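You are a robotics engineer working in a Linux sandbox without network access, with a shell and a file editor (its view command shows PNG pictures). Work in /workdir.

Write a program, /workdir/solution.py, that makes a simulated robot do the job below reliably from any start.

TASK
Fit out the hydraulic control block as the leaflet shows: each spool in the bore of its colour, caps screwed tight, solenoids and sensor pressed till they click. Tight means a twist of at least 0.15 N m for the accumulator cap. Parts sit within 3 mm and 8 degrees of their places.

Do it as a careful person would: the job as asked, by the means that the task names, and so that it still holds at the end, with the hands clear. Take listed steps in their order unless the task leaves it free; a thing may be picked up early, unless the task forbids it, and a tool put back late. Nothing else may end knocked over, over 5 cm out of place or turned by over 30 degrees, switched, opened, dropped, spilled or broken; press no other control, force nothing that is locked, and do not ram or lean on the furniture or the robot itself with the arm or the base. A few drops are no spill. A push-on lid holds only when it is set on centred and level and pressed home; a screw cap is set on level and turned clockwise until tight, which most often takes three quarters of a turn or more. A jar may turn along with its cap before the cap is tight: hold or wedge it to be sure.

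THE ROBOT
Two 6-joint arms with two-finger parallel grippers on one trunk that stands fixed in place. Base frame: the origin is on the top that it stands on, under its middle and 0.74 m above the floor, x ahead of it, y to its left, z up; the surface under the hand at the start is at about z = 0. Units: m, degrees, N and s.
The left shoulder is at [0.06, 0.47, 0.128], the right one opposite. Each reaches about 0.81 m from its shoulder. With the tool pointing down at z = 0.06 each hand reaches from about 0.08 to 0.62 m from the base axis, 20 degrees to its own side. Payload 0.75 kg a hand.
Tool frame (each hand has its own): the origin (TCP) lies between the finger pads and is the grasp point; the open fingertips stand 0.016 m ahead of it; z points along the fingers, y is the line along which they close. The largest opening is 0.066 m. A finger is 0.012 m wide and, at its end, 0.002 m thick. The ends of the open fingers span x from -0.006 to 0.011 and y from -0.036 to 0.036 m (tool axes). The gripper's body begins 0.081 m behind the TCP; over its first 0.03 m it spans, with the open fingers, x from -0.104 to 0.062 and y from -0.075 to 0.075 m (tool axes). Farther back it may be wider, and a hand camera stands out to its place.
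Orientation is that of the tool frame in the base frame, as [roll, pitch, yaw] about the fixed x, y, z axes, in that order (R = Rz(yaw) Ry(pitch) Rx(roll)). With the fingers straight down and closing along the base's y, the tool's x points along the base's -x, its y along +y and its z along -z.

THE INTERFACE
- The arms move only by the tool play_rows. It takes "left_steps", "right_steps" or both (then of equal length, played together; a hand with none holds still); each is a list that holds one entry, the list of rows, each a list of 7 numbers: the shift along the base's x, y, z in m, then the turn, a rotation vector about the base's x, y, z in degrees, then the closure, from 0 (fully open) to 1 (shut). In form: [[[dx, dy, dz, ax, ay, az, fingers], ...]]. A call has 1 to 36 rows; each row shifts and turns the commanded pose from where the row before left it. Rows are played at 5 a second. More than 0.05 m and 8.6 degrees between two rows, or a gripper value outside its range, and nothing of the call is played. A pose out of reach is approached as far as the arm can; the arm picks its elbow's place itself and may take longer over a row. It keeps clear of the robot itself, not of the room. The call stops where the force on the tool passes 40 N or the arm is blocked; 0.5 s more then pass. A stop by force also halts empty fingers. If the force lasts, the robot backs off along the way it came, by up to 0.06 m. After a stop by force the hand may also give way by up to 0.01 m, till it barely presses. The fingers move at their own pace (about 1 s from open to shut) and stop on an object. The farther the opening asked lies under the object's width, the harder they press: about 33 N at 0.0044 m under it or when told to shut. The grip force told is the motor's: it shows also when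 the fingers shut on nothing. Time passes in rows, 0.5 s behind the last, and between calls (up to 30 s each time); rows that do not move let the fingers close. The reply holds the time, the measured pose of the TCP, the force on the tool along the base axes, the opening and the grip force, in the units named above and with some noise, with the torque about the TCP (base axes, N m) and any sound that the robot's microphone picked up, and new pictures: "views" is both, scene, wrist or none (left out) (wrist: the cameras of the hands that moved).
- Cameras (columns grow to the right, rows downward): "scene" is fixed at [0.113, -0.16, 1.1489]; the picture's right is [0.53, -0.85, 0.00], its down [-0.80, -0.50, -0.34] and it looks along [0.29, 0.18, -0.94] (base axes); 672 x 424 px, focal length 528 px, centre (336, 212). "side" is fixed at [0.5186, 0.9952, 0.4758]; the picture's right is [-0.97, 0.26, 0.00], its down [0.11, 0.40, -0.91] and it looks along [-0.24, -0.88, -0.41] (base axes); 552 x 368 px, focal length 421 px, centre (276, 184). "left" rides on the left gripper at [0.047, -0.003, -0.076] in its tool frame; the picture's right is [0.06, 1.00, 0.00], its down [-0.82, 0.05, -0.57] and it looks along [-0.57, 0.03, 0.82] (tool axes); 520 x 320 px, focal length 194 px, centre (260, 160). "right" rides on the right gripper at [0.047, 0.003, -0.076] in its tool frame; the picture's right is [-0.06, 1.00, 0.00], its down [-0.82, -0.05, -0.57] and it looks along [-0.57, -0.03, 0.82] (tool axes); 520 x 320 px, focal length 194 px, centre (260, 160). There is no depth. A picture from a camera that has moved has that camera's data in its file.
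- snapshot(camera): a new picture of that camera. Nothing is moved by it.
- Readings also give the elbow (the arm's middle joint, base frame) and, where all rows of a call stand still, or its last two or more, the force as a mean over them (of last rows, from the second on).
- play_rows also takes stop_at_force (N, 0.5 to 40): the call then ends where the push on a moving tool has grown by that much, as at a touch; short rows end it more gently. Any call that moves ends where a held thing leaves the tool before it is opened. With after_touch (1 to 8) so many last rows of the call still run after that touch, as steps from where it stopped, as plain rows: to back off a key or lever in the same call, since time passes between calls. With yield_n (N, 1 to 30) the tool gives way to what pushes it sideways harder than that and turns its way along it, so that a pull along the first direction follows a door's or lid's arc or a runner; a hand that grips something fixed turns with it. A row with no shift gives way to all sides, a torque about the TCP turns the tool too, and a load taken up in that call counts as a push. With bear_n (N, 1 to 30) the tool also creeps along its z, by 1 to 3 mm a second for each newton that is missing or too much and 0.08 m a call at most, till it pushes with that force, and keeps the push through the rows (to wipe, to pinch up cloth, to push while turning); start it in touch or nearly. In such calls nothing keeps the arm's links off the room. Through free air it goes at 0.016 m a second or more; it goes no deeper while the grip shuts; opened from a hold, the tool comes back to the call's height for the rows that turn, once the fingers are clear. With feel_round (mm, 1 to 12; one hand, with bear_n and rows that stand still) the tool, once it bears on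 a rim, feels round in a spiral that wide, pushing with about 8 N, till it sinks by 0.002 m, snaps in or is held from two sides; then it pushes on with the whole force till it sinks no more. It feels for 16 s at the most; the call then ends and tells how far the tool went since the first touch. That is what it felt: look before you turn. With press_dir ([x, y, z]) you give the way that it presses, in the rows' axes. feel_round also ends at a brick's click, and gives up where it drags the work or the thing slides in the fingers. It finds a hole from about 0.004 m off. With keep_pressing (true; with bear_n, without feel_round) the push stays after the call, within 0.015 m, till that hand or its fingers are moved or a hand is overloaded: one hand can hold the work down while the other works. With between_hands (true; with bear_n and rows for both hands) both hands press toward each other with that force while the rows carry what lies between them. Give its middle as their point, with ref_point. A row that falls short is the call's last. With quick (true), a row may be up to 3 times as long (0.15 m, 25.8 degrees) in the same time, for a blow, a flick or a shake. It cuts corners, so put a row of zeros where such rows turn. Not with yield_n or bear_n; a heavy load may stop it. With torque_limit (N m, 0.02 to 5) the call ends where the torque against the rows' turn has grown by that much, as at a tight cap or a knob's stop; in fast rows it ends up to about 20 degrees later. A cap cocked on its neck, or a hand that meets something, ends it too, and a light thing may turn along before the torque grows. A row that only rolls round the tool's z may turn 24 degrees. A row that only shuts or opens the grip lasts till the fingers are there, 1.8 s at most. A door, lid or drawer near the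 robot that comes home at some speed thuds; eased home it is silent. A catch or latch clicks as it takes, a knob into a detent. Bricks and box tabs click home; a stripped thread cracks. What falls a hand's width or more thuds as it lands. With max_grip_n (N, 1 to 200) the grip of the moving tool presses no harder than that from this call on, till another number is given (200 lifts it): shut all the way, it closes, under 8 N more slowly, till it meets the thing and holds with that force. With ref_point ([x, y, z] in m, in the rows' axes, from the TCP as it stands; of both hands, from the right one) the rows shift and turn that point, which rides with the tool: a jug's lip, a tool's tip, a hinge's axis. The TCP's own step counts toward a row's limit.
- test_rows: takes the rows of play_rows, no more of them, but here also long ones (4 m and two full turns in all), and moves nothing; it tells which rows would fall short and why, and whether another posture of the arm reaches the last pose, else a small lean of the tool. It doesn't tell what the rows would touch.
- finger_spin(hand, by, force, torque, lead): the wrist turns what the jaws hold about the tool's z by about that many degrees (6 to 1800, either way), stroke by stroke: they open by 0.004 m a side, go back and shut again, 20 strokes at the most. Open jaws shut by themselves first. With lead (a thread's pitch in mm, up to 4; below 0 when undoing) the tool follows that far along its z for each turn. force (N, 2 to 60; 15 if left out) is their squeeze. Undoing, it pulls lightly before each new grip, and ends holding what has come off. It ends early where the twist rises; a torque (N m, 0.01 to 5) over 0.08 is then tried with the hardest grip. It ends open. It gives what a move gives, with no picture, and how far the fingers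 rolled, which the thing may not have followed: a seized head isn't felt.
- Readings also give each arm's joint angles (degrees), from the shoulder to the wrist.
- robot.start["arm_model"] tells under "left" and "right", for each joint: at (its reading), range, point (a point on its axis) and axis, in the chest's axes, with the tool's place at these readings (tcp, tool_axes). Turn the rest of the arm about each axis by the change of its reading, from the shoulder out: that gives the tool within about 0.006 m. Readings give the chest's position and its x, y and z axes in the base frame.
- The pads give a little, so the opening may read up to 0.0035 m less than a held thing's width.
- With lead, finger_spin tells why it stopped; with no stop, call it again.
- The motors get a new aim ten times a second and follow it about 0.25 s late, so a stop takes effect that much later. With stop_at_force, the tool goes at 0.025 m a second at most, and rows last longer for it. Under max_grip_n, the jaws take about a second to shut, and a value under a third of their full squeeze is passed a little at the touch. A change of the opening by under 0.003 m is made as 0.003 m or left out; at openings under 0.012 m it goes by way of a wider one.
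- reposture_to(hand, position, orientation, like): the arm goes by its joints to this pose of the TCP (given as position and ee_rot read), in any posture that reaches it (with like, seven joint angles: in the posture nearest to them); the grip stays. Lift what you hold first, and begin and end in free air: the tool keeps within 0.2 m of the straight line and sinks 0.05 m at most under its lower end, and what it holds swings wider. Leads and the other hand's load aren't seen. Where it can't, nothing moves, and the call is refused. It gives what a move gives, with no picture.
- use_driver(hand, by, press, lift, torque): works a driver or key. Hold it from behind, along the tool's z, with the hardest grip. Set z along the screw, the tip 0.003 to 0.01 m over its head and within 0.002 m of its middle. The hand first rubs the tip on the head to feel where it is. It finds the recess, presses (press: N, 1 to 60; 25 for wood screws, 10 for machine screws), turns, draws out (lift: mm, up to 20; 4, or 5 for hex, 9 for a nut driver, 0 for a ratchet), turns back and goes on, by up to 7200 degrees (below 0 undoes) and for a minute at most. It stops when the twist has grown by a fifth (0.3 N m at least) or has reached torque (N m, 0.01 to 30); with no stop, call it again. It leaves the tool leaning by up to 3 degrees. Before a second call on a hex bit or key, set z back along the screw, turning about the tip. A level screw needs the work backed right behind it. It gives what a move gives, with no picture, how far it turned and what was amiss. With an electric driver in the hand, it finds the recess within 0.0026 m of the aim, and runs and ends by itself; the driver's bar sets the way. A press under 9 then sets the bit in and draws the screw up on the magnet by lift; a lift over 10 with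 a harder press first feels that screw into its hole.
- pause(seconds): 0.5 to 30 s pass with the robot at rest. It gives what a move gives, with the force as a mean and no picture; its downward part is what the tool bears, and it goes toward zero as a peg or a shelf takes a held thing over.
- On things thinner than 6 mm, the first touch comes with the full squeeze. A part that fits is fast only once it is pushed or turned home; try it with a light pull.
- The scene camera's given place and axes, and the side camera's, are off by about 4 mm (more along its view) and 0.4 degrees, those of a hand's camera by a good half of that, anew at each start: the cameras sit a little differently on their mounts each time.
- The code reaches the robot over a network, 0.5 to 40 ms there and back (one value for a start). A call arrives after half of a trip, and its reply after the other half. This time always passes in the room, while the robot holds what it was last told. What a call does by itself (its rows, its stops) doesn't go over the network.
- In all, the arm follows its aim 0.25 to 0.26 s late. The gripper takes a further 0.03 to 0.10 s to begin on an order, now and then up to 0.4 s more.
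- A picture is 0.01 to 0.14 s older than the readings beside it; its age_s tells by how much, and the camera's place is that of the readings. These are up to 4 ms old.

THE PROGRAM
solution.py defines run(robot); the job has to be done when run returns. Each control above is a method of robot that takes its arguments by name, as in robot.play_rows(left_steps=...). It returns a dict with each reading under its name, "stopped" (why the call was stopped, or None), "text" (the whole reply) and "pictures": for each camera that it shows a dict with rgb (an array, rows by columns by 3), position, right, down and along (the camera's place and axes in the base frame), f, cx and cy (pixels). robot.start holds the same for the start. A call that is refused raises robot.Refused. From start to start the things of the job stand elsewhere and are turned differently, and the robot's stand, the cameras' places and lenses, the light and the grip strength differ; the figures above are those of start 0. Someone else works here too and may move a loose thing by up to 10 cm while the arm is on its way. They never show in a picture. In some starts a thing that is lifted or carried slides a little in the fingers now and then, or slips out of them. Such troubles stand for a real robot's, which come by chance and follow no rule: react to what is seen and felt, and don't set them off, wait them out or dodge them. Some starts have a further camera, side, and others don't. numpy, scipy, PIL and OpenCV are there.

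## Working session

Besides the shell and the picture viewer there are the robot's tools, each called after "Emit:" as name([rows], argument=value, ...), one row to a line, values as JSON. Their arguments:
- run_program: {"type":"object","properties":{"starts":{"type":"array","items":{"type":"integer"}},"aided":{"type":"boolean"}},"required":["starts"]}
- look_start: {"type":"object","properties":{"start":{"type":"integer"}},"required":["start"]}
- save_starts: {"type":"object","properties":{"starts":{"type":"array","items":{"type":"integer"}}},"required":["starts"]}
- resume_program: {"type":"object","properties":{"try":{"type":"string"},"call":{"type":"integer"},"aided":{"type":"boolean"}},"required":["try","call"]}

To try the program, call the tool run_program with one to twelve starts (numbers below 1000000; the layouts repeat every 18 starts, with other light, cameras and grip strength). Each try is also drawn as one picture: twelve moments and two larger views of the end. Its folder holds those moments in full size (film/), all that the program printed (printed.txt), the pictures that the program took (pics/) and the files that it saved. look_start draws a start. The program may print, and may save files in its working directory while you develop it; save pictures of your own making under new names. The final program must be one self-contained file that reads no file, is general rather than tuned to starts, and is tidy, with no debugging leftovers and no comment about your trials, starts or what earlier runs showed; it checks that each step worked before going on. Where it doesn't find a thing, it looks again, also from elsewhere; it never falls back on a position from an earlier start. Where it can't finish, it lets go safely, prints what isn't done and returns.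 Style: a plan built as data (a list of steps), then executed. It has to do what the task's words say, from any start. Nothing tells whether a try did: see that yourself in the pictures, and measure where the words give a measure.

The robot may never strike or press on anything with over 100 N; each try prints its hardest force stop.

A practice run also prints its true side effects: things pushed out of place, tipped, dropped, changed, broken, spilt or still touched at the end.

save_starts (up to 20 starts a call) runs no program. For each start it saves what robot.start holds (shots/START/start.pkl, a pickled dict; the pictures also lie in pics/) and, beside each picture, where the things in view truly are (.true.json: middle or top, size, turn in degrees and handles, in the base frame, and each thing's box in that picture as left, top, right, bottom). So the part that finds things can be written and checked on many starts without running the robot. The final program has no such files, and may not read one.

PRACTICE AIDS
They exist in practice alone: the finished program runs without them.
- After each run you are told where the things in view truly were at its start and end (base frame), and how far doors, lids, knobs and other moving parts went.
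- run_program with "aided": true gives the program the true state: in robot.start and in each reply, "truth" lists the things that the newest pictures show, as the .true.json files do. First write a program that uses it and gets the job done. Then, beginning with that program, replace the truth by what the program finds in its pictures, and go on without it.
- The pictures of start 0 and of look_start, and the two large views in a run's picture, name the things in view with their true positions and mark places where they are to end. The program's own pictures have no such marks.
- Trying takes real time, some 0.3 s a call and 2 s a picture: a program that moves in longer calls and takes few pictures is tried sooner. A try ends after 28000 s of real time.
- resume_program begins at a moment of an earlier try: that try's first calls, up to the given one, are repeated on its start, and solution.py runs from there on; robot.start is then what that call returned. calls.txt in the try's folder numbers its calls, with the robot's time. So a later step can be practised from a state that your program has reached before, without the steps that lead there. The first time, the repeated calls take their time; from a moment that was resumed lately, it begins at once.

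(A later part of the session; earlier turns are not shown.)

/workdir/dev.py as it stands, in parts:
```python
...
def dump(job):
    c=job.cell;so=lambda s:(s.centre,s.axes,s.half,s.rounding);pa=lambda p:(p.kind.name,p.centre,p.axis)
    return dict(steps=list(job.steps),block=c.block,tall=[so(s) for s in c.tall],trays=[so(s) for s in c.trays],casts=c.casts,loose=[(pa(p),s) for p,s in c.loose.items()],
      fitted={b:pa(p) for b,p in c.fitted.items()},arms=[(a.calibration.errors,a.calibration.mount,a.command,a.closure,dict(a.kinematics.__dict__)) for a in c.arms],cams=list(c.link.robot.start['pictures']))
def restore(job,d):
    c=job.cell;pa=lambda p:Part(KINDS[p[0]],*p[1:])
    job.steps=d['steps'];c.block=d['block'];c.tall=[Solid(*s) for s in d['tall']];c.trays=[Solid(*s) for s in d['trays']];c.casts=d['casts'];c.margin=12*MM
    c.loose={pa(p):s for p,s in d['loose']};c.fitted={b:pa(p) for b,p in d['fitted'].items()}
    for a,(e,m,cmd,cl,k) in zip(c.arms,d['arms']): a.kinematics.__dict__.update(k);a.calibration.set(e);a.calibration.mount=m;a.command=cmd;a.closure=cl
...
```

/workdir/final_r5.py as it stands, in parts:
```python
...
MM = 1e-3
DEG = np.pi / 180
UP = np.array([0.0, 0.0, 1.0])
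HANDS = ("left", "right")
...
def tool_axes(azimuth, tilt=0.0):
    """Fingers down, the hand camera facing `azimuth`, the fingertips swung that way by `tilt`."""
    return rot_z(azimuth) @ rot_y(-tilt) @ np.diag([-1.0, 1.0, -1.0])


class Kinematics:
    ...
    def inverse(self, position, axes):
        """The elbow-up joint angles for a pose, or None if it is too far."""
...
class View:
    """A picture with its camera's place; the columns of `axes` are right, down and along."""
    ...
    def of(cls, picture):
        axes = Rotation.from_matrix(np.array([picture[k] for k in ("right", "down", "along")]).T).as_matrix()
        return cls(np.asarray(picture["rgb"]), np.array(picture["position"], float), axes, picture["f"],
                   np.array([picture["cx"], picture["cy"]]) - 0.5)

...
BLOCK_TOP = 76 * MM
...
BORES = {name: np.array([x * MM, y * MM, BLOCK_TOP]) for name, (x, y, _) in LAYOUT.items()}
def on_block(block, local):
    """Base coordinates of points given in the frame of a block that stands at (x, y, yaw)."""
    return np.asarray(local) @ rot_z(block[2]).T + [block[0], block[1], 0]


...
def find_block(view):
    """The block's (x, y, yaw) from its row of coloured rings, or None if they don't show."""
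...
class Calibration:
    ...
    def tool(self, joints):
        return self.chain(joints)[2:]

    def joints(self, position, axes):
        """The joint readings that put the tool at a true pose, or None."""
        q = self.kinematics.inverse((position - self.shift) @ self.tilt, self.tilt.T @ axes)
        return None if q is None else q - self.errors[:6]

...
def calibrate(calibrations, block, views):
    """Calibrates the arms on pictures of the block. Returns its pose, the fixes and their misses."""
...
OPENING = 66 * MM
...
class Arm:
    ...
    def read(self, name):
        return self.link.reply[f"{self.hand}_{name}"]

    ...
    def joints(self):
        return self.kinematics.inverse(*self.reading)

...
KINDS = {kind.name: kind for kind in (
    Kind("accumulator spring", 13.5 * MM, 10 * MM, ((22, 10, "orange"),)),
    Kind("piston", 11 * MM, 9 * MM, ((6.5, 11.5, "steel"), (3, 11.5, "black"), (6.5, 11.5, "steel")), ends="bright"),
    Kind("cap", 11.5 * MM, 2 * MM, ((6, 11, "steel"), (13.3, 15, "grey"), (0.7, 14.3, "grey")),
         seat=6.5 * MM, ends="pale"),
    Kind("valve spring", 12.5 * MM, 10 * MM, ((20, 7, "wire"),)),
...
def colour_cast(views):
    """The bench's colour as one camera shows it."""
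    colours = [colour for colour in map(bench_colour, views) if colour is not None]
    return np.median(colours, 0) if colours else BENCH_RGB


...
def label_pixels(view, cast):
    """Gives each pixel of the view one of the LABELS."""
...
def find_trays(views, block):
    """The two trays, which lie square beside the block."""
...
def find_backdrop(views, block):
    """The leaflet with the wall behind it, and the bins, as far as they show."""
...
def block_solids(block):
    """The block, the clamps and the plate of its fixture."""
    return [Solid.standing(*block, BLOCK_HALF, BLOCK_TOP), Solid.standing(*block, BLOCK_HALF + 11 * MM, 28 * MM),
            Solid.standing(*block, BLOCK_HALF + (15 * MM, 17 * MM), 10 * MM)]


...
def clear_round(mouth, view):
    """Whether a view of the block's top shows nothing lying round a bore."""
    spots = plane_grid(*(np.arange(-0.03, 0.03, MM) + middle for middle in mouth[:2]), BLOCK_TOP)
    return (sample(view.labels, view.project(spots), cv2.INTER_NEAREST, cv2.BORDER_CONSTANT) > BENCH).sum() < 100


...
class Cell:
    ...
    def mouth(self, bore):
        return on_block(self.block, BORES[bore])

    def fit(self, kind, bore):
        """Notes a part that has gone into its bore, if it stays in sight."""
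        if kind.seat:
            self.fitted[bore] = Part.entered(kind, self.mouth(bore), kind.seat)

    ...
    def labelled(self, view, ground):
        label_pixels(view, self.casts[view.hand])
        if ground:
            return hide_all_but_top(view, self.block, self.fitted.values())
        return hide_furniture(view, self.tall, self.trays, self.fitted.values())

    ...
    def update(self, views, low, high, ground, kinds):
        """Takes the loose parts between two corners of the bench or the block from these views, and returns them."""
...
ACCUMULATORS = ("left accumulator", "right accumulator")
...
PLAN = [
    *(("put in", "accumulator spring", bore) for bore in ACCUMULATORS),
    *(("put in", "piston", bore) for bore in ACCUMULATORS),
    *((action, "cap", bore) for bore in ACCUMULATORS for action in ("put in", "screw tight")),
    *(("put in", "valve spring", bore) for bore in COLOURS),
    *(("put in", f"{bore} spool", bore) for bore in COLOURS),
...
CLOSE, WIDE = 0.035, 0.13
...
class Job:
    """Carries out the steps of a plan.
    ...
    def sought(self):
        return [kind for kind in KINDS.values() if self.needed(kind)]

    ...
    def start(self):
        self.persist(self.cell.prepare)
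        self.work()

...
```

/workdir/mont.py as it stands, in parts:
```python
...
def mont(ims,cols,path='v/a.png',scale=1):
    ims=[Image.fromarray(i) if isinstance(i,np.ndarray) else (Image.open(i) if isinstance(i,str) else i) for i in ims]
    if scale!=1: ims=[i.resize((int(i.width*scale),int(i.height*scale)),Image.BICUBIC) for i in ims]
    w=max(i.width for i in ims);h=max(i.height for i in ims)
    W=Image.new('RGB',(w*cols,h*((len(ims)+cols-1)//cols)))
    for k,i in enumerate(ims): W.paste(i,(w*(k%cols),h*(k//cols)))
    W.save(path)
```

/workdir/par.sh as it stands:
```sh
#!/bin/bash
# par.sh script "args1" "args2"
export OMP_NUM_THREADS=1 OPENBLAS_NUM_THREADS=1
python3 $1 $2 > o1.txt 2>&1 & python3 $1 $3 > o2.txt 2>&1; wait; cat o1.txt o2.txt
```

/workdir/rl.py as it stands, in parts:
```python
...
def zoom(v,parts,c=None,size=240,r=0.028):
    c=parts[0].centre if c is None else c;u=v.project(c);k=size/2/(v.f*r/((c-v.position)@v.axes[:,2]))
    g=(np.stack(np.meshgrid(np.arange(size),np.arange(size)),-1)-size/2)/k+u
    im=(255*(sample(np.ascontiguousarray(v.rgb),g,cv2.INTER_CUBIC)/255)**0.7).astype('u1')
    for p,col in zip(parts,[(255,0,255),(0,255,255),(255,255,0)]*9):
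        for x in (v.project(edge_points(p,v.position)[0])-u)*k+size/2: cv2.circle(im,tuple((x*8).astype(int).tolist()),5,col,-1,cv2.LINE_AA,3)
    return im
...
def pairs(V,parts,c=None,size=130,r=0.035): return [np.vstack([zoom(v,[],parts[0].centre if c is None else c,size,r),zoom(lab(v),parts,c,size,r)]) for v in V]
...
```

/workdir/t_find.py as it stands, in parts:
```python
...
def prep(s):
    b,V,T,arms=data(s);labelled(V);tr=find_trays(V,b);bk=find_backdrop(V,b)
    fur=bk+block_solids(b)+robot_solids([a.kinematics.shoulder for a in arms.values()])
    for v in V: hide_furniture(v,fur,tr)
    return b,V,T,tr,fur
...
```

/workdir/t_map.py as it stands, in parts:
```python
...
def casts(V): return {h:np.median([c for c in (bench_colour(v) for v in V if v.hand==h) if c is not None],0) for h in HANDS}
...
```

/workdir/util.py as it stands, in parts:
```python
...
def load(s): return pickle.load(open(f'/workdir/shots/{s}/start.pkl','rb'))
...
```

```bash
cd /workdir; cat > rl2.py <<'EOF'
"""offline helpers for runs of the final build (pictures only)"""
exec(open('/workdir/rl.py').read())
import os
class Fin:
    def __init__(s,run,start):
        s.dir=f'/workdir/runs/{run}_start{start}';s.start=pickle.load(open(f'/workdir/shots/{start}/start.pkl','rb'))
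        s.files={int(f.split('/')[-1].split('_')[0]):f for f in glob.glob(s.dir+'/pics/*.png') if f.endswith(('left.png','right.png')) and '/000_' not in f}
        s.ids=sorted(s.files)
        class R: start=s.start;Refused=KeyError
        s.j=Job(R,PLAN);s.c=s.j.cell;s.arms={a.hand:a for a in s.c.arms}
        s.calls=[l.split() for l in open(s.dir+'/calls.txt')]
    def raw(s,i,gap=OPENING):
        f=s.files[i];d=json.load(open(f[:-3]+'json'));d['rgb']=np.array(Image.open(f).convert('RGB'));v=View.of(d);v.hand=f.split('_')[-1][:-4];a=s.arms[v.hand]
        R=v.axes@a.calibration.mount[1].T;v.joints=a.kinematics.inverse(v.position-R@a.calibration.mount[0],R);v.gap=gap;v.id=i;v.arm=a
        return a.calibration.prepare(v)
    def prepare(s,last):
        c=s.c;p=s.dir+'/prep.pkl'
        if os.path.exists(p): restore(s.j,pickle.load(open(p,'rb')));return
        V=[s.raw(i) for i in s.ids if i<=last];P0=[find_block(v) for v in V[:8]];c.block=np.median([b for b in P0 if b is not None],0)
        c.block,fx,mi=calibrate({h:a.calibration for h,a in s.arms.items()},c.block,V[:26]);print(c.block,mi)
        for v in V: v.arm.calibration.prepare(v)
        c.casts={h:colour_cast([v for v in V if v.hand==h]) for h in HANDS}
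        for v in V: label_pixels(v,c.casts[v.hand])
        c.trays=find_trays(V,c.block);c.tall=c.robot+block_solids(c.block)+find_backdrop(V,c.block);c.margin=12*MM;c.update(V,*c.bench,0.0,c.sought())
        pickle.dump(dump(s.j),open(p,'wb'))
    def trace(s,a,b):
        for i in s.ids:
            if a<=i<=b:
                v=s.raw(i);p,R=v.arm.calibration.tool(v.joints);print(i,v.hand[0],(p*1e3).round().astype(int),'tilt%.0f'%np.degrees(np.arccos(-R[2,2])),end=' | ')
        print()
EOF
cat > t_f1.py <<'EOF'
exec(open('rl2.py').read())
f=Fin('027',sys.argv[1]);f.trace(0,150)
EOF
python3 t_f1.py 58; python3 t_f1.py 59;  python3 t_f1.py 61; grep -c . runs/027_start61/calls.txt; sed -n 120,135p runs/027_start61/calls.txt
```

```text
10 l [341 -66 145] tilt30 | 12 l [362  46 175] tilt41 | 15 l [365  24 178] tilt36 | 17 l [398  17 175] tilt39 | 20 l [332 -16 154] tilt3 | 22 l [328  25 137] tilt39 | 25 l [317 -16 174] tilt25 | 27 l [287  19 182] tilt42 | 30 l [270  -5 210] tilt33 | 32 l [289 -22 222] tilt21 | 35 l [314 -49 171] tilt12 | 37 l [321   6 201] tilt7 | 41 r [ 269 -178  203] tilt36 | 44 r [312 -41 145] tilt23 | 46 r [ 259 -117  188] tilt41 | 49 r [307 -82 162] tilt37 | 51 r [329 -48 149] tilt2 | 54 r [306   5 161] tilt27 | 57 r [ 292 -166  167] tilt41 | 59 r [ 355 -169  188] tilt39 | 62 r [ 337 -164  223] tilt13 | 64 r [368 -71 222] tilt18 | 67 r [ 407 -124  169] tilt38 | 69 r [317 -24 173] tilt1 | 73 r [ 179 -618  189] tilt13 | 76 r [ 233 -538  189] tilt13 | 78 r [ 339 -576  190] tilt4 | 80 r [ 432 -612  191] tilt5 | 83 r [ 507 -639  192] tilt20 | 85 r [ 351 -423  189] tilt4 | 87 r [ 243 -441  190] tilt13 | 90 r [ 449 -404  191] tilt4 | 92 r [ 529 -392  240] tilt19 | 94 r [ 425 -167  187] tilt19 | 97 r [ 362 -219  188] tilt4 | 99 r [ 285 -283  188] tilt4 |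 101 r [ 201 -353  189] tilt13 | 104 r [ 170 -197  189] tilt4 | 106 r [ 127 -299  188] tilt13 | 108 r [ 208 -105  188] tilt4 | 110 r [238 -30 188] tilt19 | 114 l [353 404 193] tilt10 | 116 l [244 419 192] tilt15 | 118 l [349 561 193] tilt9 | 121 l [246 518 192] tilt15 | 123 l [200 608 192] tilt15 | 125 l [441 599 194] tilt10 | 127 l [514 633 195] tilt22 | 130 l [451 393 192] tilt10 | 132 l [531 383 245] tilt22 | 134 l [359 208 194] tilt11 | 136 l [425 160 197] tilt22 | 139 l [281 268 193] tilt10 | 141 l [193 334 192] tilt15 | 143 l [111 290 194] tilt15 | 145 l [157 188 197] tilt10 | 148 l [199  97 198] tilt11 | 150 l [236  24 199] tilt23 | 
10 l [266 137 192] tilt22 | 12 l [289  64 147] tilt2 | 15 l [284 135 137] tilt40 | 17 l [274  61 133] tilt42 | 20 l [311  50 157] tilt34 | 22 l [357 191 179] tilt41 | 25 l [322  44 153] tilt41 | 27 l [288  17 217] tilt3 | 30 l [228 111 174] tilt39 | 32 l [270  89 175] tilt20 | 35 l [277  25 141] tilt27 | 37 l [286  67 155] tilt12 | 41 r [273 -90 200] tilt36 | 44 r [274  27 143] tilt39 | 46 r [254 -71 183] tilt40 | 49 r [261  24 138] tilt38 | 51 r [261 -35 224] tilt15 | 54 r [248  42 227] tilt17 | 56 r [292  26 227] tilt14 | 59 r [304  -7 172] tilt23 | 61 r [306 -39 158] tilt35 | 64 r [282   6 194] tilt2 | 66 r [303   1 150] tilt24 | 70 r [290  40 141] tilt1 | 73 r [ 126 -290  189] tilt11 | 75 r [ 168 -189  191] tilt2 | 77 r [205 -97 192] tilt6 | 80 r [235 -22 194] tilt21 | 82 r [ 424 -158  192] tilt21 | 84 r [ 363 -208  190] tilt6 | 87 r [ 287 -272  190] tilt2 | 89 r [ 203 -343  190] tilt11 | 91 r [ 358 -412  191] tilt2 | 94 r [ 249 -432  189] tilt11 | 96 r [ 348 -568  192] tilt2 | 98 r [ 244 -532  189] tilt11 | 101 r [ 191 -615  189] tilt11 | 103 r [ 441 -602  192] tilt7 | 105 r [ 516 -630  195] tilt22 | 108 r [ 456 -395  241] tilt6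 | 110 r [ 534 -380  304] tilt21 | 113 l [349 422 192] tilt5 | 116 l [240 440 192] tilt14 | 118 l [336 573 191] tilt5 | 120 l [232 533 191] tilt14 | 122 l [177 611 192] tilt13 | 125 l [429 607 191] tilt4 | 127 l [504 638 189] tilt18 | 129 l [527 393 298] tilt19 | 131 l [447 407 240] tilt3 | 134 l [286 284 192] tilt4 | 136 l [201 355 191] tilt14 | 138 l [129 303 193] tilt13 | 140 l [172 200 192] tilt5 | 143 l [212 107 192] tilt4 | 145 l [243  34 192] tilt19 | 147 l [426 172 182] tilt18 | 149 l [363 222 191] tilt4 | 
10 l [242 238 208] tilt21 | 12 l [247 165 147] tilt2 | 15 l [205 197 160] tilt35 | 17 l [206 214 195] tilt17 | 20 l [238 125 140] tilt27 | 22 l [259  42 223] tilt14 | 26 l [234 162 132] tilt41 | 28 l [242 236 138] tilt40 | 31 l [316 293 180] tilt41 | 33 l [295 153 190] tilt28 | 36 l [316 121 183] tilt41 | 38 l [265 156 247] tilt11 | 44 r [259  50 214] tilt32 | 46 r [251  88 204] tilt29 | 48 r [245  94 157] tilt19 | 51 r [242  92 166] tilt12 | 53 r [256  38 221] tilt13 | 56 r [279  72 224] tilt26 | 58 r [257 158 174] tilt35 | 61 r [295  31 203] tilt31 | 63 r [283  76 169] tilt40 | 66 r [275  36 183] tilt39 | 68 r [249  70 159] tilt38 | 71 r [235  76 163] tilt37 | 74 r [244 -27 189] tilt20 | 76 r [ 214 -100  191] tilt5 | 78 r [ 177 -192  192] tilt3 | 81 r [ 135 -295  191] tilt12 | 83 r [ 208 -349  192] tilt12 | 85 r [ 293 -279  193] tilt3 | 88 r [ 369 -215  193] tilt6 | 90 r [ 431 -163  243] tilt20 | 92 r [ 455 -403  193] tilt5 | 95 r [ 533 -389  194] tilt20 | 97 r [ 356 -419  191] tilt3 | 99 r [ 248 -439  191] tilt12 | 102 r [ 238 -536  192] tilt12 | 104 r [ 341 -575  192] tilt3 | 106 r [ 435 -607  193] tilt5 | 108 r [ 510 -635  193] tilt20 | 111 r [ 181 -616  192] tilt12 | 114 l [361 417 190] tilt3 | 117 l [253 438 189] tilt10 | 119 l [296 273 190] tilt3 | 121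 l [213 346 190] tilt10 | 124 l [177 186 188] tilt3 | 126 l [136 288 188] tilt11 | 128 l [372 208 191] tilt7 | 130 l [430 155 242] tilt22 | 133 l [240  19 186] tilt21 | 135 l [211  92 188] tilt7 | 137 l [458 399 245] tilt8 | 140 l [348 575 190] tilt2 | 142 l [243 539 189] tilt10 | 144 l [441 607 192] tilt7 | 146 l [518 633 243] tilt22 | 149 l [183 621 188] tilt10 | 
418
120 208.5 s snapshot
121 211.1 s play_rows
122 211.1 s snapshot
123 214.9 s play_rows
124 214.9 s snapshot
125 249.8 s play_rows
126 249.9 s snapshot
127 255.8 s play_rows
128 255.8 s snapshot
129 259.0 s play_rows
130 265.1 s play_rows
131 265.1 s snapshot
132 267.8 s play_rows
133 268.9 s play_rows
134 271.5 s play_rows
135 276.1 s play_rows
```

```bash
cd /workdir; cat > t_f1.py <<'EOF'
exec(open('rl2.py').read())
f=Fin('027',sys.argv[1]);f.prepare(int(sys.argv[2]));print(f.c.block*1e3);print([(p.kind.name,(p.centre*1e3).round().tolist(),round(float(s),2)) for p,s in f.c.loose.items()]);f.trace(int(sys.argv[2])+1,int(sys.argv[3]))
EOF
./par.sh t_f1.py "61 149 700" "58 150 720" | cut -c1-9000
```

```text
[0.23 0.15 0.01] [1.39 2.23 2.02 2.69 1.37 1.21 2.68 1.48 1.7  1.09 0.74 1.58 0.69 0.8  0.78 0.49 0.87 1.28 1.28 1.01 0.87 0.57 1.21 0.9  1.76 2.54]
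   found blue spool [325. 240.  17.] z1.00 s0.89; accumulator spring [ 52. 139.  11.] z1.00 s0.89; solenoid [ 391. -236.   13.] z0.00 s0.60; red spool [372. 276.  17.] z1.00 s0.81; accumulator spring [362. 387.  11.] z1.00 s0.83; green spool [311. 459.  17.] z1.00 s0.82; gold spool [337. 278.  17.] z1.00 s0.82; piston [ 53. 222.   8.] z1.00 s0.67; sensor [ 360. -321.    8.] z-0.01 s0.71; solenoid [436. -52.  13.] z-0.01 s0.53; strainer [79. 11. 18.] z1.00 s0.68; cap [367.  89.   9.] z1.00 s0.70; solenoid [ 230. -306.   14.] z0.01 s0.49; piston [274. 285.  10.] z1.00 s0.63; cap [335. 163.   9.] z1.00 s0.68; solenoid [ 362. -109.   13.] z-0.01 s0.44; valve spring [355. 501.  10.] z1.00 s0.82; valve spring [263. 610.  10.] z1.00 s0.82; valve spring [126. 233.  10.] z1.00 s0.81; valve spring [ 96. 307.  10.] z1.00 s0.81; strainer [421.  68.   9.] z-0.01 s0.34; valve spring [416.  30.   7.] z0.01 s0.37
[227.46 150.46   6.66]
[('blue spool', [325.0, 240.0, 17.0], 0.89), ('accumulator spring', [52.0, 139.0, 11.0], 0.89), ('solenoid', [391.0, -236.0, 13.0], 0.6), ('red spool', [372.0, 276.0, 17.0], 0.81), ('accumulator spring', [362.0, 387.0, 11.0], 0.83), ('green spool', [311.0, 459.0, 17.0], 0.82), ('gold spool', [337.0, 278.0, 17.0], 0.82), ('piston', [53.0, 222.0, 8.0], 0.67), ('sensor', [360.0, -321.0, 8.0], 0.71), ('solenoid', [436.0, -52.0, 13.0], 0.53), ('strainer', [79.0, 11.0, 18.0], 0.68), ('cap', [367.0, 89.0, 9.0], 0.7), ('solenoid', [230.0, -306.0, 14.0], 0.49), ('piston', [274.0, 285.0, 10.0], 0.63), ('cap', [335.0, 163.0, 9.0], 0.68), ('solenoid', [362.0, -109.0, 13.0], 0.44), ('valve spring', [355.0, 501.0, 10.0], 0.82), ('valve spring', [263.0, 610.0, 10.0], 0.82), ('valve spring', [126.0, 233.0, 10.0], 0.81), ('valve spring', [96.0, 307.0, 10.0], 0.81), ('strainer',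 [421.0, 68.0, 9.0], 0.34), ('valve spring', [416.0, 30.0, 7.0], 0.37)]
152 l [355 391  89] tilt20 | 154 l [369 390  90] tilt20 | 158 l [365 384  59] tilt10 | 163 l [201 220 125] tilt9 | 172 l [202 220 125] tilt9 | 176 l [ 87 195  96] tilt45 | 178 l [117 139  97] tilt45 | 181 l [ 57 138  57] tilt38 | 187 l [202  81 125] tilt35 | 196 l [201  82 125] tilt35 | 200 l [271 292  87] tilt20 | 202 l [332 318  93] tilt45 | 205 l [275 288  60] tilt16 | 211 l [202 219 124] tilt11 | 213 l [326 451 200] tilt3 | 216 l [204 218 124] tilt18 | 228 l [367 333  56] tilt18 | 234 l [371 324  81] tilt0 | 236 l [395 398  92] tilt45 | 240 l [364 336  56] tilt9 | 245 l [201 220 124] tilt13 | 248 l [323 450 198] tilt3 | 250 l [204 217 124] tilt19 | 264 l [367 334  55] tilt19 | 270 l [372 324  81] tilt0 | 272 l [396 397  93] tilt45 | 276 l [364 337  57] tilt1 | 281 l [200 222 125] tilt2 | 293 l [201 222 124] tilt2 | 296 l [109 254  94] tilt45 | 298 l [110 188  93] tilt45 | 303 l [ 59 226  55] tilt29 | 308 l [205  67 123] tilt29 | 320 l [205  68 123] tilt29 | 323 l [212  58 157] tilt1 | 325 l [202 140 171] tilt45 | 327 l [206  71 165] tilt20 | 329 l [343 166  88] tilt20 | 332 l [329 167  89] tilt20 | 335 l [339 158  55] tilt20 | 340 l [202 219 129] tilt19 | 350 l [202 219 130] tilt19 | 392 l [360  87  86] tilt20 | 395 l [368  98  88] tilt20 | 398 l [366  83  56] tilt20 | 403 l [202  68 127] tilt20 | 412 l [201  69 129] tilt20 | 417 l [211  59 157] tilt1 | 420 l [202 140 172] tilt45 | 422 l [207  71 166] tilt20 | 424 l [207  70 165] tilt20 | 426 l [258 107 171] tilt45 | 428 l [202  83 165] tilt20 | 430 l [201  83 165] tilt20 | 432 l [258 107 172] tilt45 | 435 l [207  70 165] tilt20 | 437 l [207  70 166] tilt20 | 439 l [258 107 171] tilt45 | 441 l [201  84 166] tilt20 | 443 l [202  84 166] tilt20 | 445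 l [258 107 171] tilt45 | 447 l [207  70 165] tilt20 | 449 l [207  70 166] tilt20 | 451 l [259 107 171] tilt45 | 454 l [202  83 165] tilt20 | 456 l [201  84 165] tilt20 | 458 l [259 108 171] tilt45 | 460 l [206  70 164] tilt20 | 462 l [206  71 165] tilt20 | 464 l [258 107 171] tilt45 | 466 l [203  83 165] tilt20 | 
[ 0.33 -0.05  0.  ] [ 3.04  1.72  1.44  6.09  7.58  1.22  1.69  1.68  2.11  1.69 11.75  2.12  1.78  2.59  1.37  1.6   2.39  2.66  2.18  1.85  1.66  1.68  0.47  3.  ]
   found solenoid [ 452. -159.   13.] z0.01 s0.64; red spool [312. 105.  18.] z1.00 s0.86; green spool [485. 124.  17.] z1.00 s0.86; solenoid [ 203. -372.   14.] z0.01 s0.58; solenoid [ 219. -101.   14.] z0.02 s0.63; cap [446.  16.   9.] z1.00 s0.72; accumulator spring [177.  85.  11.] z1.00 s0.83; blue spool [131. 206.  17.] z1.00 s0.82; sensor [159.  -8.  10.] z-0.00 s0.79; gold spool [100. 255.  18.] z1.00 s0.83; accumulator spring [330. 384.  11.] z1.00 s0.78; piston [209.  28.   9.] z1.00 s0.68; piston [384. 426.   8.] z1.00 s0.66; strainer [ 179. -177.   18.] z1.00 s0.61; valve spring [ 146. -106.   10.] z1.00 s0.84; solenoid [ 288. -188.   14.] z0.01 s0.48; cap [ 372. -188.   10.] z1.00 s0.57; valve spring [467.  68.  10.] z1.00 s0.79; valve spring [496. 357.  10.] z1.00 s0.81; valve spring [221. 433.  11.] z1.00 s0.78; valve spring [ 383. -305.   17.] z-0.55 s0.46; valve spring [ 382. -242.   16.] z0.56 s0.40; valve spring [ 241. -442.   10.] z1.00 s0.38; valve spring [ 387. -417.    9.] z-0.04 s0.28; valve spring [ 261. -302.   11.] z1.00 s0.31; valve spring [ 387. -358.   10.] z-0.04 s0.28; valve spring [ 403. -442.   11.] z1.00 s0.27
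[331.61 -46.29   1.7 ]
[('solenoid', [452.0, -159.0, 13.0], 0.64), ('red spool', [312.0, 105.0, 18.0], 0.86), ('green spool', [485.0, 124.0, 17.0], 0.86), ('solenoid', [203.0, -372.0, 14.0], 0.58), ('solenoid', [219.0, -101.0, 14.0], 0.63), ('cap', [446.0, 16.0, 9.0], 0.72), ('accumulator spring', [177.0, 85.0, 11.0], 0.83), ('blue spool', [131.0, 206.0, 17.0], 0.82), ('sensor', [159.0, -8.0, 10.0], 0.79), ('gold spool', [100.0, 255.0, 18.0], 0.83), ('accumulator spring', [330.0, 384.0, 11.0], 0.78), ('piston', [209.0, 28.0, 9.0], 0.68), ('piston', [384.0, 426.0, 8.0], 0.66), ('strainer', [179.0, -177.0, 18.0], 0.61), ('valve spring', [146.0, -106.0, 10.0], 0.84), ('solenoid', [288.0, -188.0, 14.0], 0.48), ('cap', [372.0, -188.0, 10.0], 0.57), ('valve spring', [467.0, 68.0, 10.0], 0.79), ('valve spring', [496.0, 357.0, 10.0], 0.81), ('valve spring', [221.0, 433.0, 11.0], 0.78), ('valve spring', [383.0, -305.0, 17.0], 0.46), ('valve spring', [382.0, -242.0, 16.0], 0.4), ('valve spring', [241.0, -442.0, 10.0], 0.38), ('valve spring', [387.0, -417.0, 9.0], 0.28), ('valve spring', [261.0, -302.0, 11.0], 0.31), ('valve spring', [387.0, -358.0, 10.0], 0.28), ('valve spring', [403.0, -442.0, 11.0], 0.27)]
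153 l [186  67  84] tilt0 | 155 l [240  87  94] tilt45 | 159 l [177  78  59] tilt10 | 164 l [305  23 127] tilt9 | 175 l [306  24 124] tilt10 | 179 l [349 383  80] tilt1 | 181 l [331 321  94] tilt45 | 185 l [338 378  56] tilt30 | 192 l [ 296 -115  121] tilt27 | 202 l [ 296 -117  122] tilt27 | 207 l [380 432  83] tilt20 | 209 l [439 459  91] tilt45 | 213 l [392 423  55] tilt10 | 218 l [303  22 125] tilt12 | 220 l [334 465 200] tilt9 | 224 l [298  20 124] tilt16 | 233 l [334 464 201] tilt9 | 237 l [298  21 124] tilt17 | 247 l [298  21 121] tilt17 | 252 r [209  23  89] tilt20 | 254 r [215  28  88] tilt20 | 257 r [215  32  57] tilt10 | 263 r [ 307 -115  123] tilt13 | 265 r [ 335 -448  200] tilt1 | 267 r [ 308 -114  125] tilt14 | 278 r [ 307 -114  124] tilt14 | 282 l [441  18  84] tilt20 | 285 l [477  71  92] tilt45 | 289 l [443  24  53] tilt20 | 296 l [300  21 126] tilt20 | 305 l [301  21 129] tilt20 | 349 r [ 370 -193   91] tilt20 | 352 r [ 429 -220   97] tilt45 | 356 r [ 376 -195   55] tilt20 | 362 r [ 307 -113  128] tilt20 | 369 r [ 309 -113  129] tilt20 | 461 l [254 381  94] tilt45 | 463 l [255 420  96] tilt0 | 512 l [243 420  53] tilt20 | 517 l [350  22 122] tilt19 | 519 l [334 465 201] tilt9 | 521 l [354  23 125] tilt20 | 532 l [335 465 199] tilt9 | 534 l [354  23 125] tilt20 | 544 l [353  23 120] tilt20 | 553 l [353  24 119] tilt20 | 561 l [353  22 125] tilt20 | 568 l [353  23 119] tilt20 | 579 l [353  22 120] tilt20 | 582 l [342  20 156] tilt0 | 585 l [354  89 119] tilt0 | 587 l [353  28 161] tilt20 | 589 l [355  29 160] tilt20 | 591 l [355  90 118] tilt0 | 593 l [410  65 114] tilt0 | 595 l [448  90 163] tilt0 | 597 l [369  35 210] tilt20 | 599 l [406 110 184] tilt45 | 601 l [300 116 162] tilt0 | 603 l [257  21 165] tilt0 | 605 l [275 -30 161] tilt0 | 607 l [499 351  77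] tilt20 | 610 l [493 360  85] tilt20 | 613 l [502 358  56] tilt10 | 619 l [354  25 122] tilt10 | 628 l [354  23 122] tilt10 | 632 r [ 149 -111   92] tilt20 | 635 r [201 -74  99] tilt45 | 638 r [151 -98  56] tilt20 | 643 r [366 -27 124] tilt22 | 656 r [366 -27 123] tilt22 | 660 l [459  71  86] tilt20 | 662 l [414  36  92] tilt45 | 666 l [468  76  54] tilt20 | 672 l [354 -67 116] tilt20 | 675 l [334 466 200] tilt9 | 678 l [353 -68 121] tilt21 | 689 l [354 -68 122] tilt21 | 695 r [ 380 -304   92] tilt20 | 697 r [ 406 -335   83] tilt45 | 699 r [ 431 -382  120] tilt45 | 701 r [ 328 -386   95] tilt0 | 703 r [ 301 -243   97] tilt0 | 705 r [ 392 -300  145] tilt20 | 707 r [ 443 -216   97] tilt0 | 709 r [ 273 -386   99] tilt45 | 711 r [ 265 -443   88] tilt0 | 713 r [ 248 -442  182] tilt0 | 715 r [ 243 -349  119] tilt45 | 719 r [ 287 -534   94] tilt0 | 
```

```bash
cd /workdir; cat > t_f2.py <<'EOF'
exec(open('rl2.py').read())
f=Fin('027',61);f.prepare(149);c=f.c
print(f.start['arm_model']['left']['range'],f.start['arm_model']['right']['range'])
for a in c.arms:
    print(a.hand,(a.calibration.errors[:6]/DEG).round(1))
    for b in ACCUMULATORS:
        m=c.mouth(b);q=a.calibration.joints(m+UP*0.02,tool_axes(np.arctan2(*(m-a.kinematics.shoulder)[1::-1])));print(b,m,q if q is None else (q/DEG).round(1))
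for s in range(18):
    T=[t for ff in glob.glob(f'shots/{s}/pics/*.true.json') for t in json.load(open(ff))['things']]
    st=pickle.load(open(f'shots/{s}/start.pkl','rb'));b=find_block(View.of(st['pictures']['scene']))
    if b is None: print(s,None);continue
    o=[]
    for bb in ACCUMULATORS:
        m=on_block(b,BORES[bb]);o.append([(round(np.degrees(np.arctan2(abs(sy-m[1]),m[0]-.06))),round(np.hypot(sy-m[1],m[0]-.06)*1e3)) for sy in (.47,-.47)])
    print(s,(b[:2]*1e3).round(),o)
EOF
python3 t_f2.py
```

```text
[[-175.0, 175.0], [-104.0, 70.0], [0.0, 0.0], [2.0, 178.0], [-175.0, 175.0], [-105.0, 126.0], [-175.0, 175.0]] [[-175.0, 175.0], [-104.0, 70.0], [0.0, 0.0], [2.0, 178.0], [-175.0, 175.0], [-105.0, 126.0], [-175.0, 175.0]]
left [-1.1 -0.4 -0.1  2.1  1.7 -1. ]
left accumulator [0.2  0.23 0.08] [ 61.9  -8.1 125.7  -2.8  60.9   1.8]
right accumulator [0.2  0.08 0.08] [71.8 16.  94.8 -2.8 67.8  1.6]
right [-0.1  0.1  0.3  1.  -0.2  1.3]
left accumulator [0.2  0.23 0.08] None
right accumulator [0.2  0.08 0.08] [75.6 48.5 38.5 -1.  92.8 -1.3]
0 [384.  54.] [[(49, 453), (63, 670)], [(59, 571), (57, 537)]]
1 [382.  -6.] [[(53, 498), (61, 616)], [(62, 623), (53, 487)]]
2 [326. -48.] [[(62, 503), (65, 549)], [(68, 641), (55, 422)]]
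3 [374.  86.] [[(47, 421), (66, 693)], [(58, 541), (59, 560)]]
4 [318. -52.] [[(62, 503), (65, 546)], [(69, 638), (56, 413)]]
5 [276.  48.] [[(61, 395), (72, 624)], [(69, 530), (67, 481)]]
6 [380.  10.] [[(53, 484), (62, 627)], [(61, 610), (54, 500)]]
7 [234. 142.] [[(59, 293), (78, 704)], [(70, 427), (75, 557)]]
8 [376. -94.] [[(59, 568), (57, 535)], [(66, 701), (46, 417)]]
9 [332. -66.] [[(62, 522), (63, 540)], [(68, 656), (54, 409)]]
10 [278. 146.] [[(52, 314), (74, 718)], [(65, 440), (71, 574)]]
11 None
12 [322. -48.] [[(62, 502), (65, 551)], [(69, 636), (56, 418)]]
13 [380. 112.] [[(44, 407), (66, 719)], [(56, 523), (60, 585)]]
14 [328. -50.] [[(61, 506), (64, 552)], [(68, 640), (55, 420)]]
15 [328. -56.] [[(62, 512), (64, 547)], [(68, 645), (55, 415)]]
16 [376. -92.] [[(59, 567), (57, 539)], [(66, 697), (47, 417)]]
17 [372.  -6.] [[(55, 492), (62, 609)], [(63, 620), (54, 482)]]
```

```bash
cd /workdir; cat > t_w2.py <<'EOF'
import pickle,glob,numpy as np
for f in sorted(glob.glob('runs/0*/log.pkl')):
    try: s,L=pickle.load(open(f,'rb'))
    except Exception as e: continue
    try:
        for h in('left','right'):
            q=[(l[-1][h+'_joint angles'][0],i) for i,l in enumerate(L) if isinstance(l[-1],dict) and h+'_joint angles' in l[-1]]
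            if q and (max(q)[0]>72.6 or min(q)[0]<-61): print(f,h,sorted(q)[-3:],min(q),[ (k,str(v)[:150]) for k,v in L[max(q)[1]][-1].items() if 'reach' in k])
    except Exception as e: print(f,e)
EOF
python3 t_w2.py | cut -c1-400; grep -h -o "fall short.\{0,260\}" -r runs/00[2-8]*/printed.txt | sort | uniq -c | sort -rn | head -8
```

```text
runs/022_start7/log.pkl left [(72.8, 630), (72.8, 631), (73.1, 629)] (-49.3, 121) []
runs/024_start10/log.pkl right [(72.7, 983), (72.8, 984), (72.8, 985)] (-51.9, 64) []
```

```bash
cd /workdir; cat > t_f3.py <<'EOF'
exec(open('rl2.py').read())
f=Fin('027',58);f.prepare(150);c=f.c;m=c.mouth('red')
ims=[zoom(f.raw(i),[],m+UP*0.005,210,0.04) for i in (517,521,534,544,553,561,568,579,582,585,587,589,591,593,597,599,619,628)]
mont(ims,6)
print(''.join(' '.join(l[:1]+l[1:2]+l[3:])+'; ' for l in f.calls[395:470]))
EOF
python3 t_f3.py
```

```text
396 890.0 test_rows; 397 890.2 test_rows; 398 890.2 test_rows; 399 890.3 test_rows; 400 890.3 test_rows; 401 891.0 test_rows; 402 891.0 test_rows; 403 891.0 test_rows; 404 891.1 test_rows; 405 891.1 test_rows; 406 891.2 test_rows; 407 891.3 test_rows; 408 891.3 test_rows; 409 892.9 play_rows; 410 900.8 play_rows; 411 902.9 play_rows; 412 909.5 play_rows; 413 909.5 snapshot; 414 913.1 play_rows; 415 913.2 snapshot; 416 913.7 test_rows; 417 913.8 test_rows; 418 913.8 test_rows; 419 913.8 test_rows; 420 913.9 test_rows; 421 913.9 test_rows; 422 913.9 test_rows; 423 914.0 test_rows; 424 914.0 test_rows; 425 914.1 test_rows; 426 914.1 test_rows; 427 914.1 test_rows; 428 914.1 test_rows; 429 914.2 test_rows; 430 914.2 test_rows; 431 914.3 test_rows; 432 914.3 test_rows; 433 914.3 test_rows; 434 914.4 test_rows; 435 914.4 test_rows; 436 914.4 test_rows; 437 914.5 test_rows; 438 914.5 test_rows; 439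 914.6 test_rows; 440 914.6 test_rows; 441 914.6 test_rows; 442 914.7 test_rows; 443 914.7 test_rows; 444 914.8 test_rows; 445 914.8 test_rows; 446 914.9 test_rows; 447 914.9 test_rows; 448 915.0 test_rows; 449 915.0 test_rows; 450 915.0 test_rows; 451 915.1 test_rows; 452 915.7 test_rows; 453 915.7 test_rows; 454 915.8 test_rows; 455 915.8 test_rows; 456 915.9 test_rows; 457 915.9 test_rows; 458 916.0 test_rows; 459 916.0 test_rows; 460 916.1 test_rows; 461 918.0 play_rows; 462 926.0 play_rows; 463 927.1 play_rows; 464 927.2 snapshot; 465 929.9 play_rows; 466 931.2 play_rows; 467 933.8 play_rows; 468 940.4 play_rows; 469 940.5 snapshot; 470 948.9 play_rows; 
```

View /workdir/v/a.png

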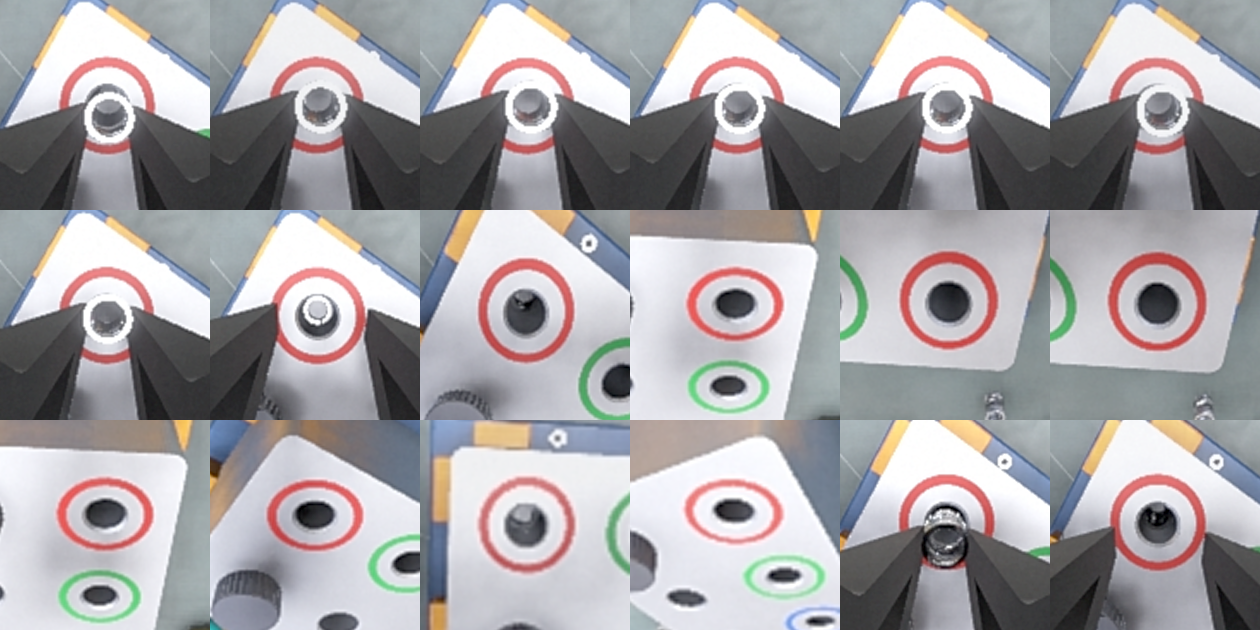

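```bash
cd /workdir; cat > t_f3.py <<'EOF'
exec(open('rl2.py').read())
f=Fin('027',58);f.prepare(150);c=f.c;m=c.mouth('red');k=KINDS['valve spring']
for b in ACCUMULATORS: c.fit(KINDS['cap'],b)
v=c.labelled(f.raw(579,0.027),BLOCK_TOP);print(clear_round(m,v));ims=pairs([v],[],m,200,0.05)
V=[f.raw(i) for i in (582,585,587)];F=c.update(V,m[:2]-CLOSE,m[:2]+CLOSE,BLOCK_TOP,[k]);print([(p.centre*1e3,p.axis) for p in F],m*1e3)
ims+=pairs(V,F,m,200,0.05)
for p in F: del c.loose[p]
V=[f.raw(i) for i in (589,591,593,595,597,599)];F=c.update(V,m[:2]-CLOSE,m[:2]+CLOSE,BLOCK_TOP,[k])
ims+=pairs(V[:2],F,m,200,0.05)
mont(ims,6)
EOF
python3 t_f3.py; grep -n "on top" -B1 runs/02[56]_start*/out.txt | cut -c1-260 | head -70
```

```text
False
   found 
runs/025_start20/out.txt-193- 688    found 
runs/025_start20/out.txt:194: 688    on top [] []
--
runs/025_start20/out.txt-290- 923    found strainer [296. -15.  86.] z-0.00 s0.42
runs/025_start20/out.txt:291: 923    on top [(array([289.5, -19.1,  85.8]), array([ 0.9 , -0.44, -0.05]), 18)] [('shift solenoid', [0.357, -0.075, 0.095], 0), ('shift solenoid', [0.356, 0.025, 0.095], 0), ('shift solenoid', [0.357, -0.125, 0.095], 0)]
--
runs/025_start22/out.txt-135- 557    found 
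runs/025_start22/out.txt:136: 557    on top [] []
--
runs/025_start22/out.txt-175- 663    found 
runs/025_start22/out.txt:176: 663    on top [] []
--
runs/025_start22/out.txt-208- 729    found 
runs/025_start22/out.txt:209: 729    on top [] []
--
runs/025_start24/out.txt-55- 263    found cap [352.  71.  85.] z0.85 s0.63
runs/025_start24/out.txt:56: 263    on top [(array([351.7,  72. ,  83.7]), array([0.01, 0.01, 1.  ]), 44)] []
--
runs/025_start24/out.txt-132- 479    found 
runs/025_start24/out.txt:133: 479    on top [] []
--
runs/025_start25/out.txt-123- 436    found 
runs/025_start25/out.txt:124: 436    on top [] []
--
runs/025_start25/out.txt-135- 534    found 
runs/025_start25/out.txt:136: 534    on top [] []
--
runs/025_start25/out.txt-150- 643    found 
runs/025_start25/out.txt:151: 643    on top [] []
--
runs/025_start25/out.txt-169- 814    found 
runs/025_start25/out.txt:170: 814    on top [] []
--
runs/025_start25/out.txt-181- 910    found 
runs/025_start25/out.txt:182: 910    on top [] []
--
runs/025_start25/out.txt-196-1019    found 
runs/025_start25/out.txt:197:1019    on top [] []
--
runs/025_start25/out.txt-208-1118    found 
runs/025_start25/out.txt:209:1118    on top [] []
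--
runs/025_start25/out.txt-223-1226    found 
runs/025_start25/out.txt:224:1226    on top [] []
--
runs/025_start25/out.txt-235-1322    found 
runs/025_start25/out.txt:236:1322    on top [] []
--
runs/025_start25/out.txt-250-1435    found 
runs/025_start25/out.txt:251:1435    on top [] []
--
runs/025_start25/out.txt-262-1531    found 
runs/025_start25/out.txt:263:1531    on top [] []
--
runs/025_start25/out.txt-277-1639    found 
runs/025_start25/out.txt:278:1639    on top [] []
--
runs/025_start32/out.txt-256- 954    found 
runs/025_start32/out.txt:257: 954    on top [] [('shift solenoid', [0.356, 0.025, 0.095], 0)]
--
runs/025_start32/out.txt-308-1210    found 
runs/025_start32/out.txt:309:1210    on top [] [('shift solenoid', [0.356, -0.025, 0.095], 0), ('shift solenoid', [0.356, 0.025, 0.095], 0)]
--
runs/026_start36/out.txt-87- 317    found 
runs/026_start36/out.txt:88: 317    on top [] []
--
runs/026_start36/out.txt-230- 656    found 
runs/026_start36/out.txt:231: 656    on top [] []
--
runs/026_start50/out.txt-13- 152    found Traceback (most recent call last):
  File "/workdir/t_f3.py", line 5, in <module>
    V=[f.raw(i) for i in (582,585,587)];F=c.update(V,m[:2]-CLOSE,m[:2]+CLOSE,BLOCK_TOP,[k]);print([(p.centre*1e3,p.axis) for p in F],m*1e3)
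                                          ~~~~~~~~^^^^^^^^^^^^^^^^^^^^^^^^^^^^^^^^^^^^^^^^^
  File "<string>", line 1836, in update
  File "<string>", line 24, in last_truth
AttributeError: 'NoneType' object has no attribute 'log'
```

View /workdir/v/a.png

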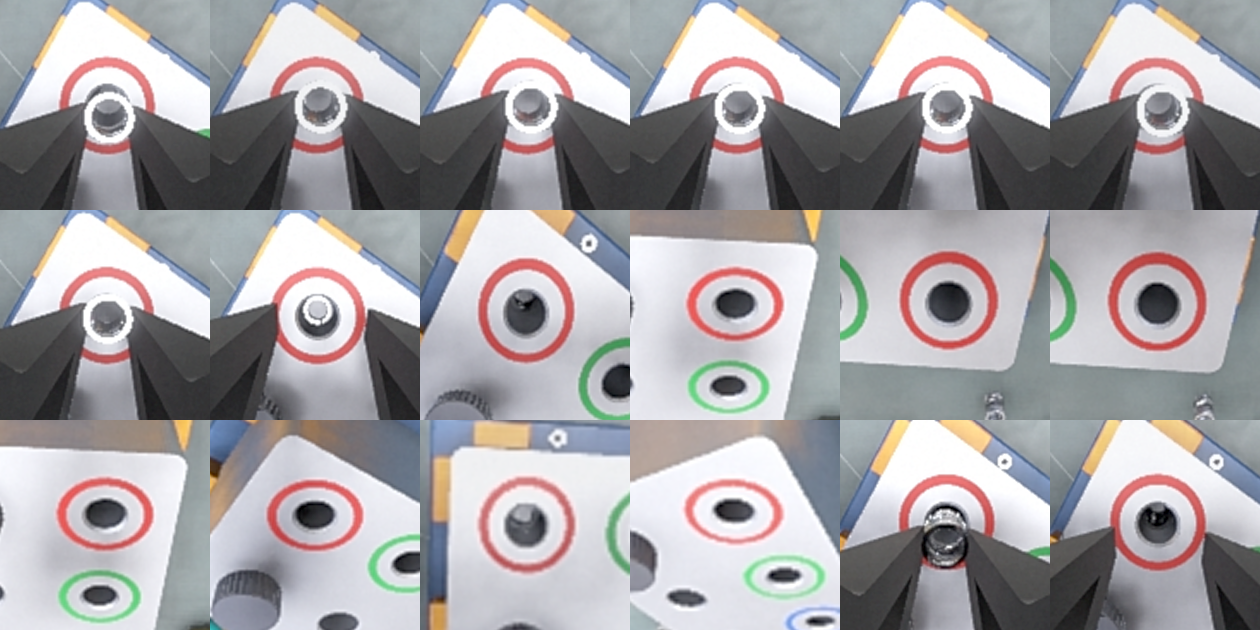

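```bash
cd /workdir; echo "def last_truth(): return []" >> rl.py; python3 t_f3.py
```

```text
False
   found 
   on top [] []
[] [358.98  28.75  76.  ]
   found 
   on top [] []
```

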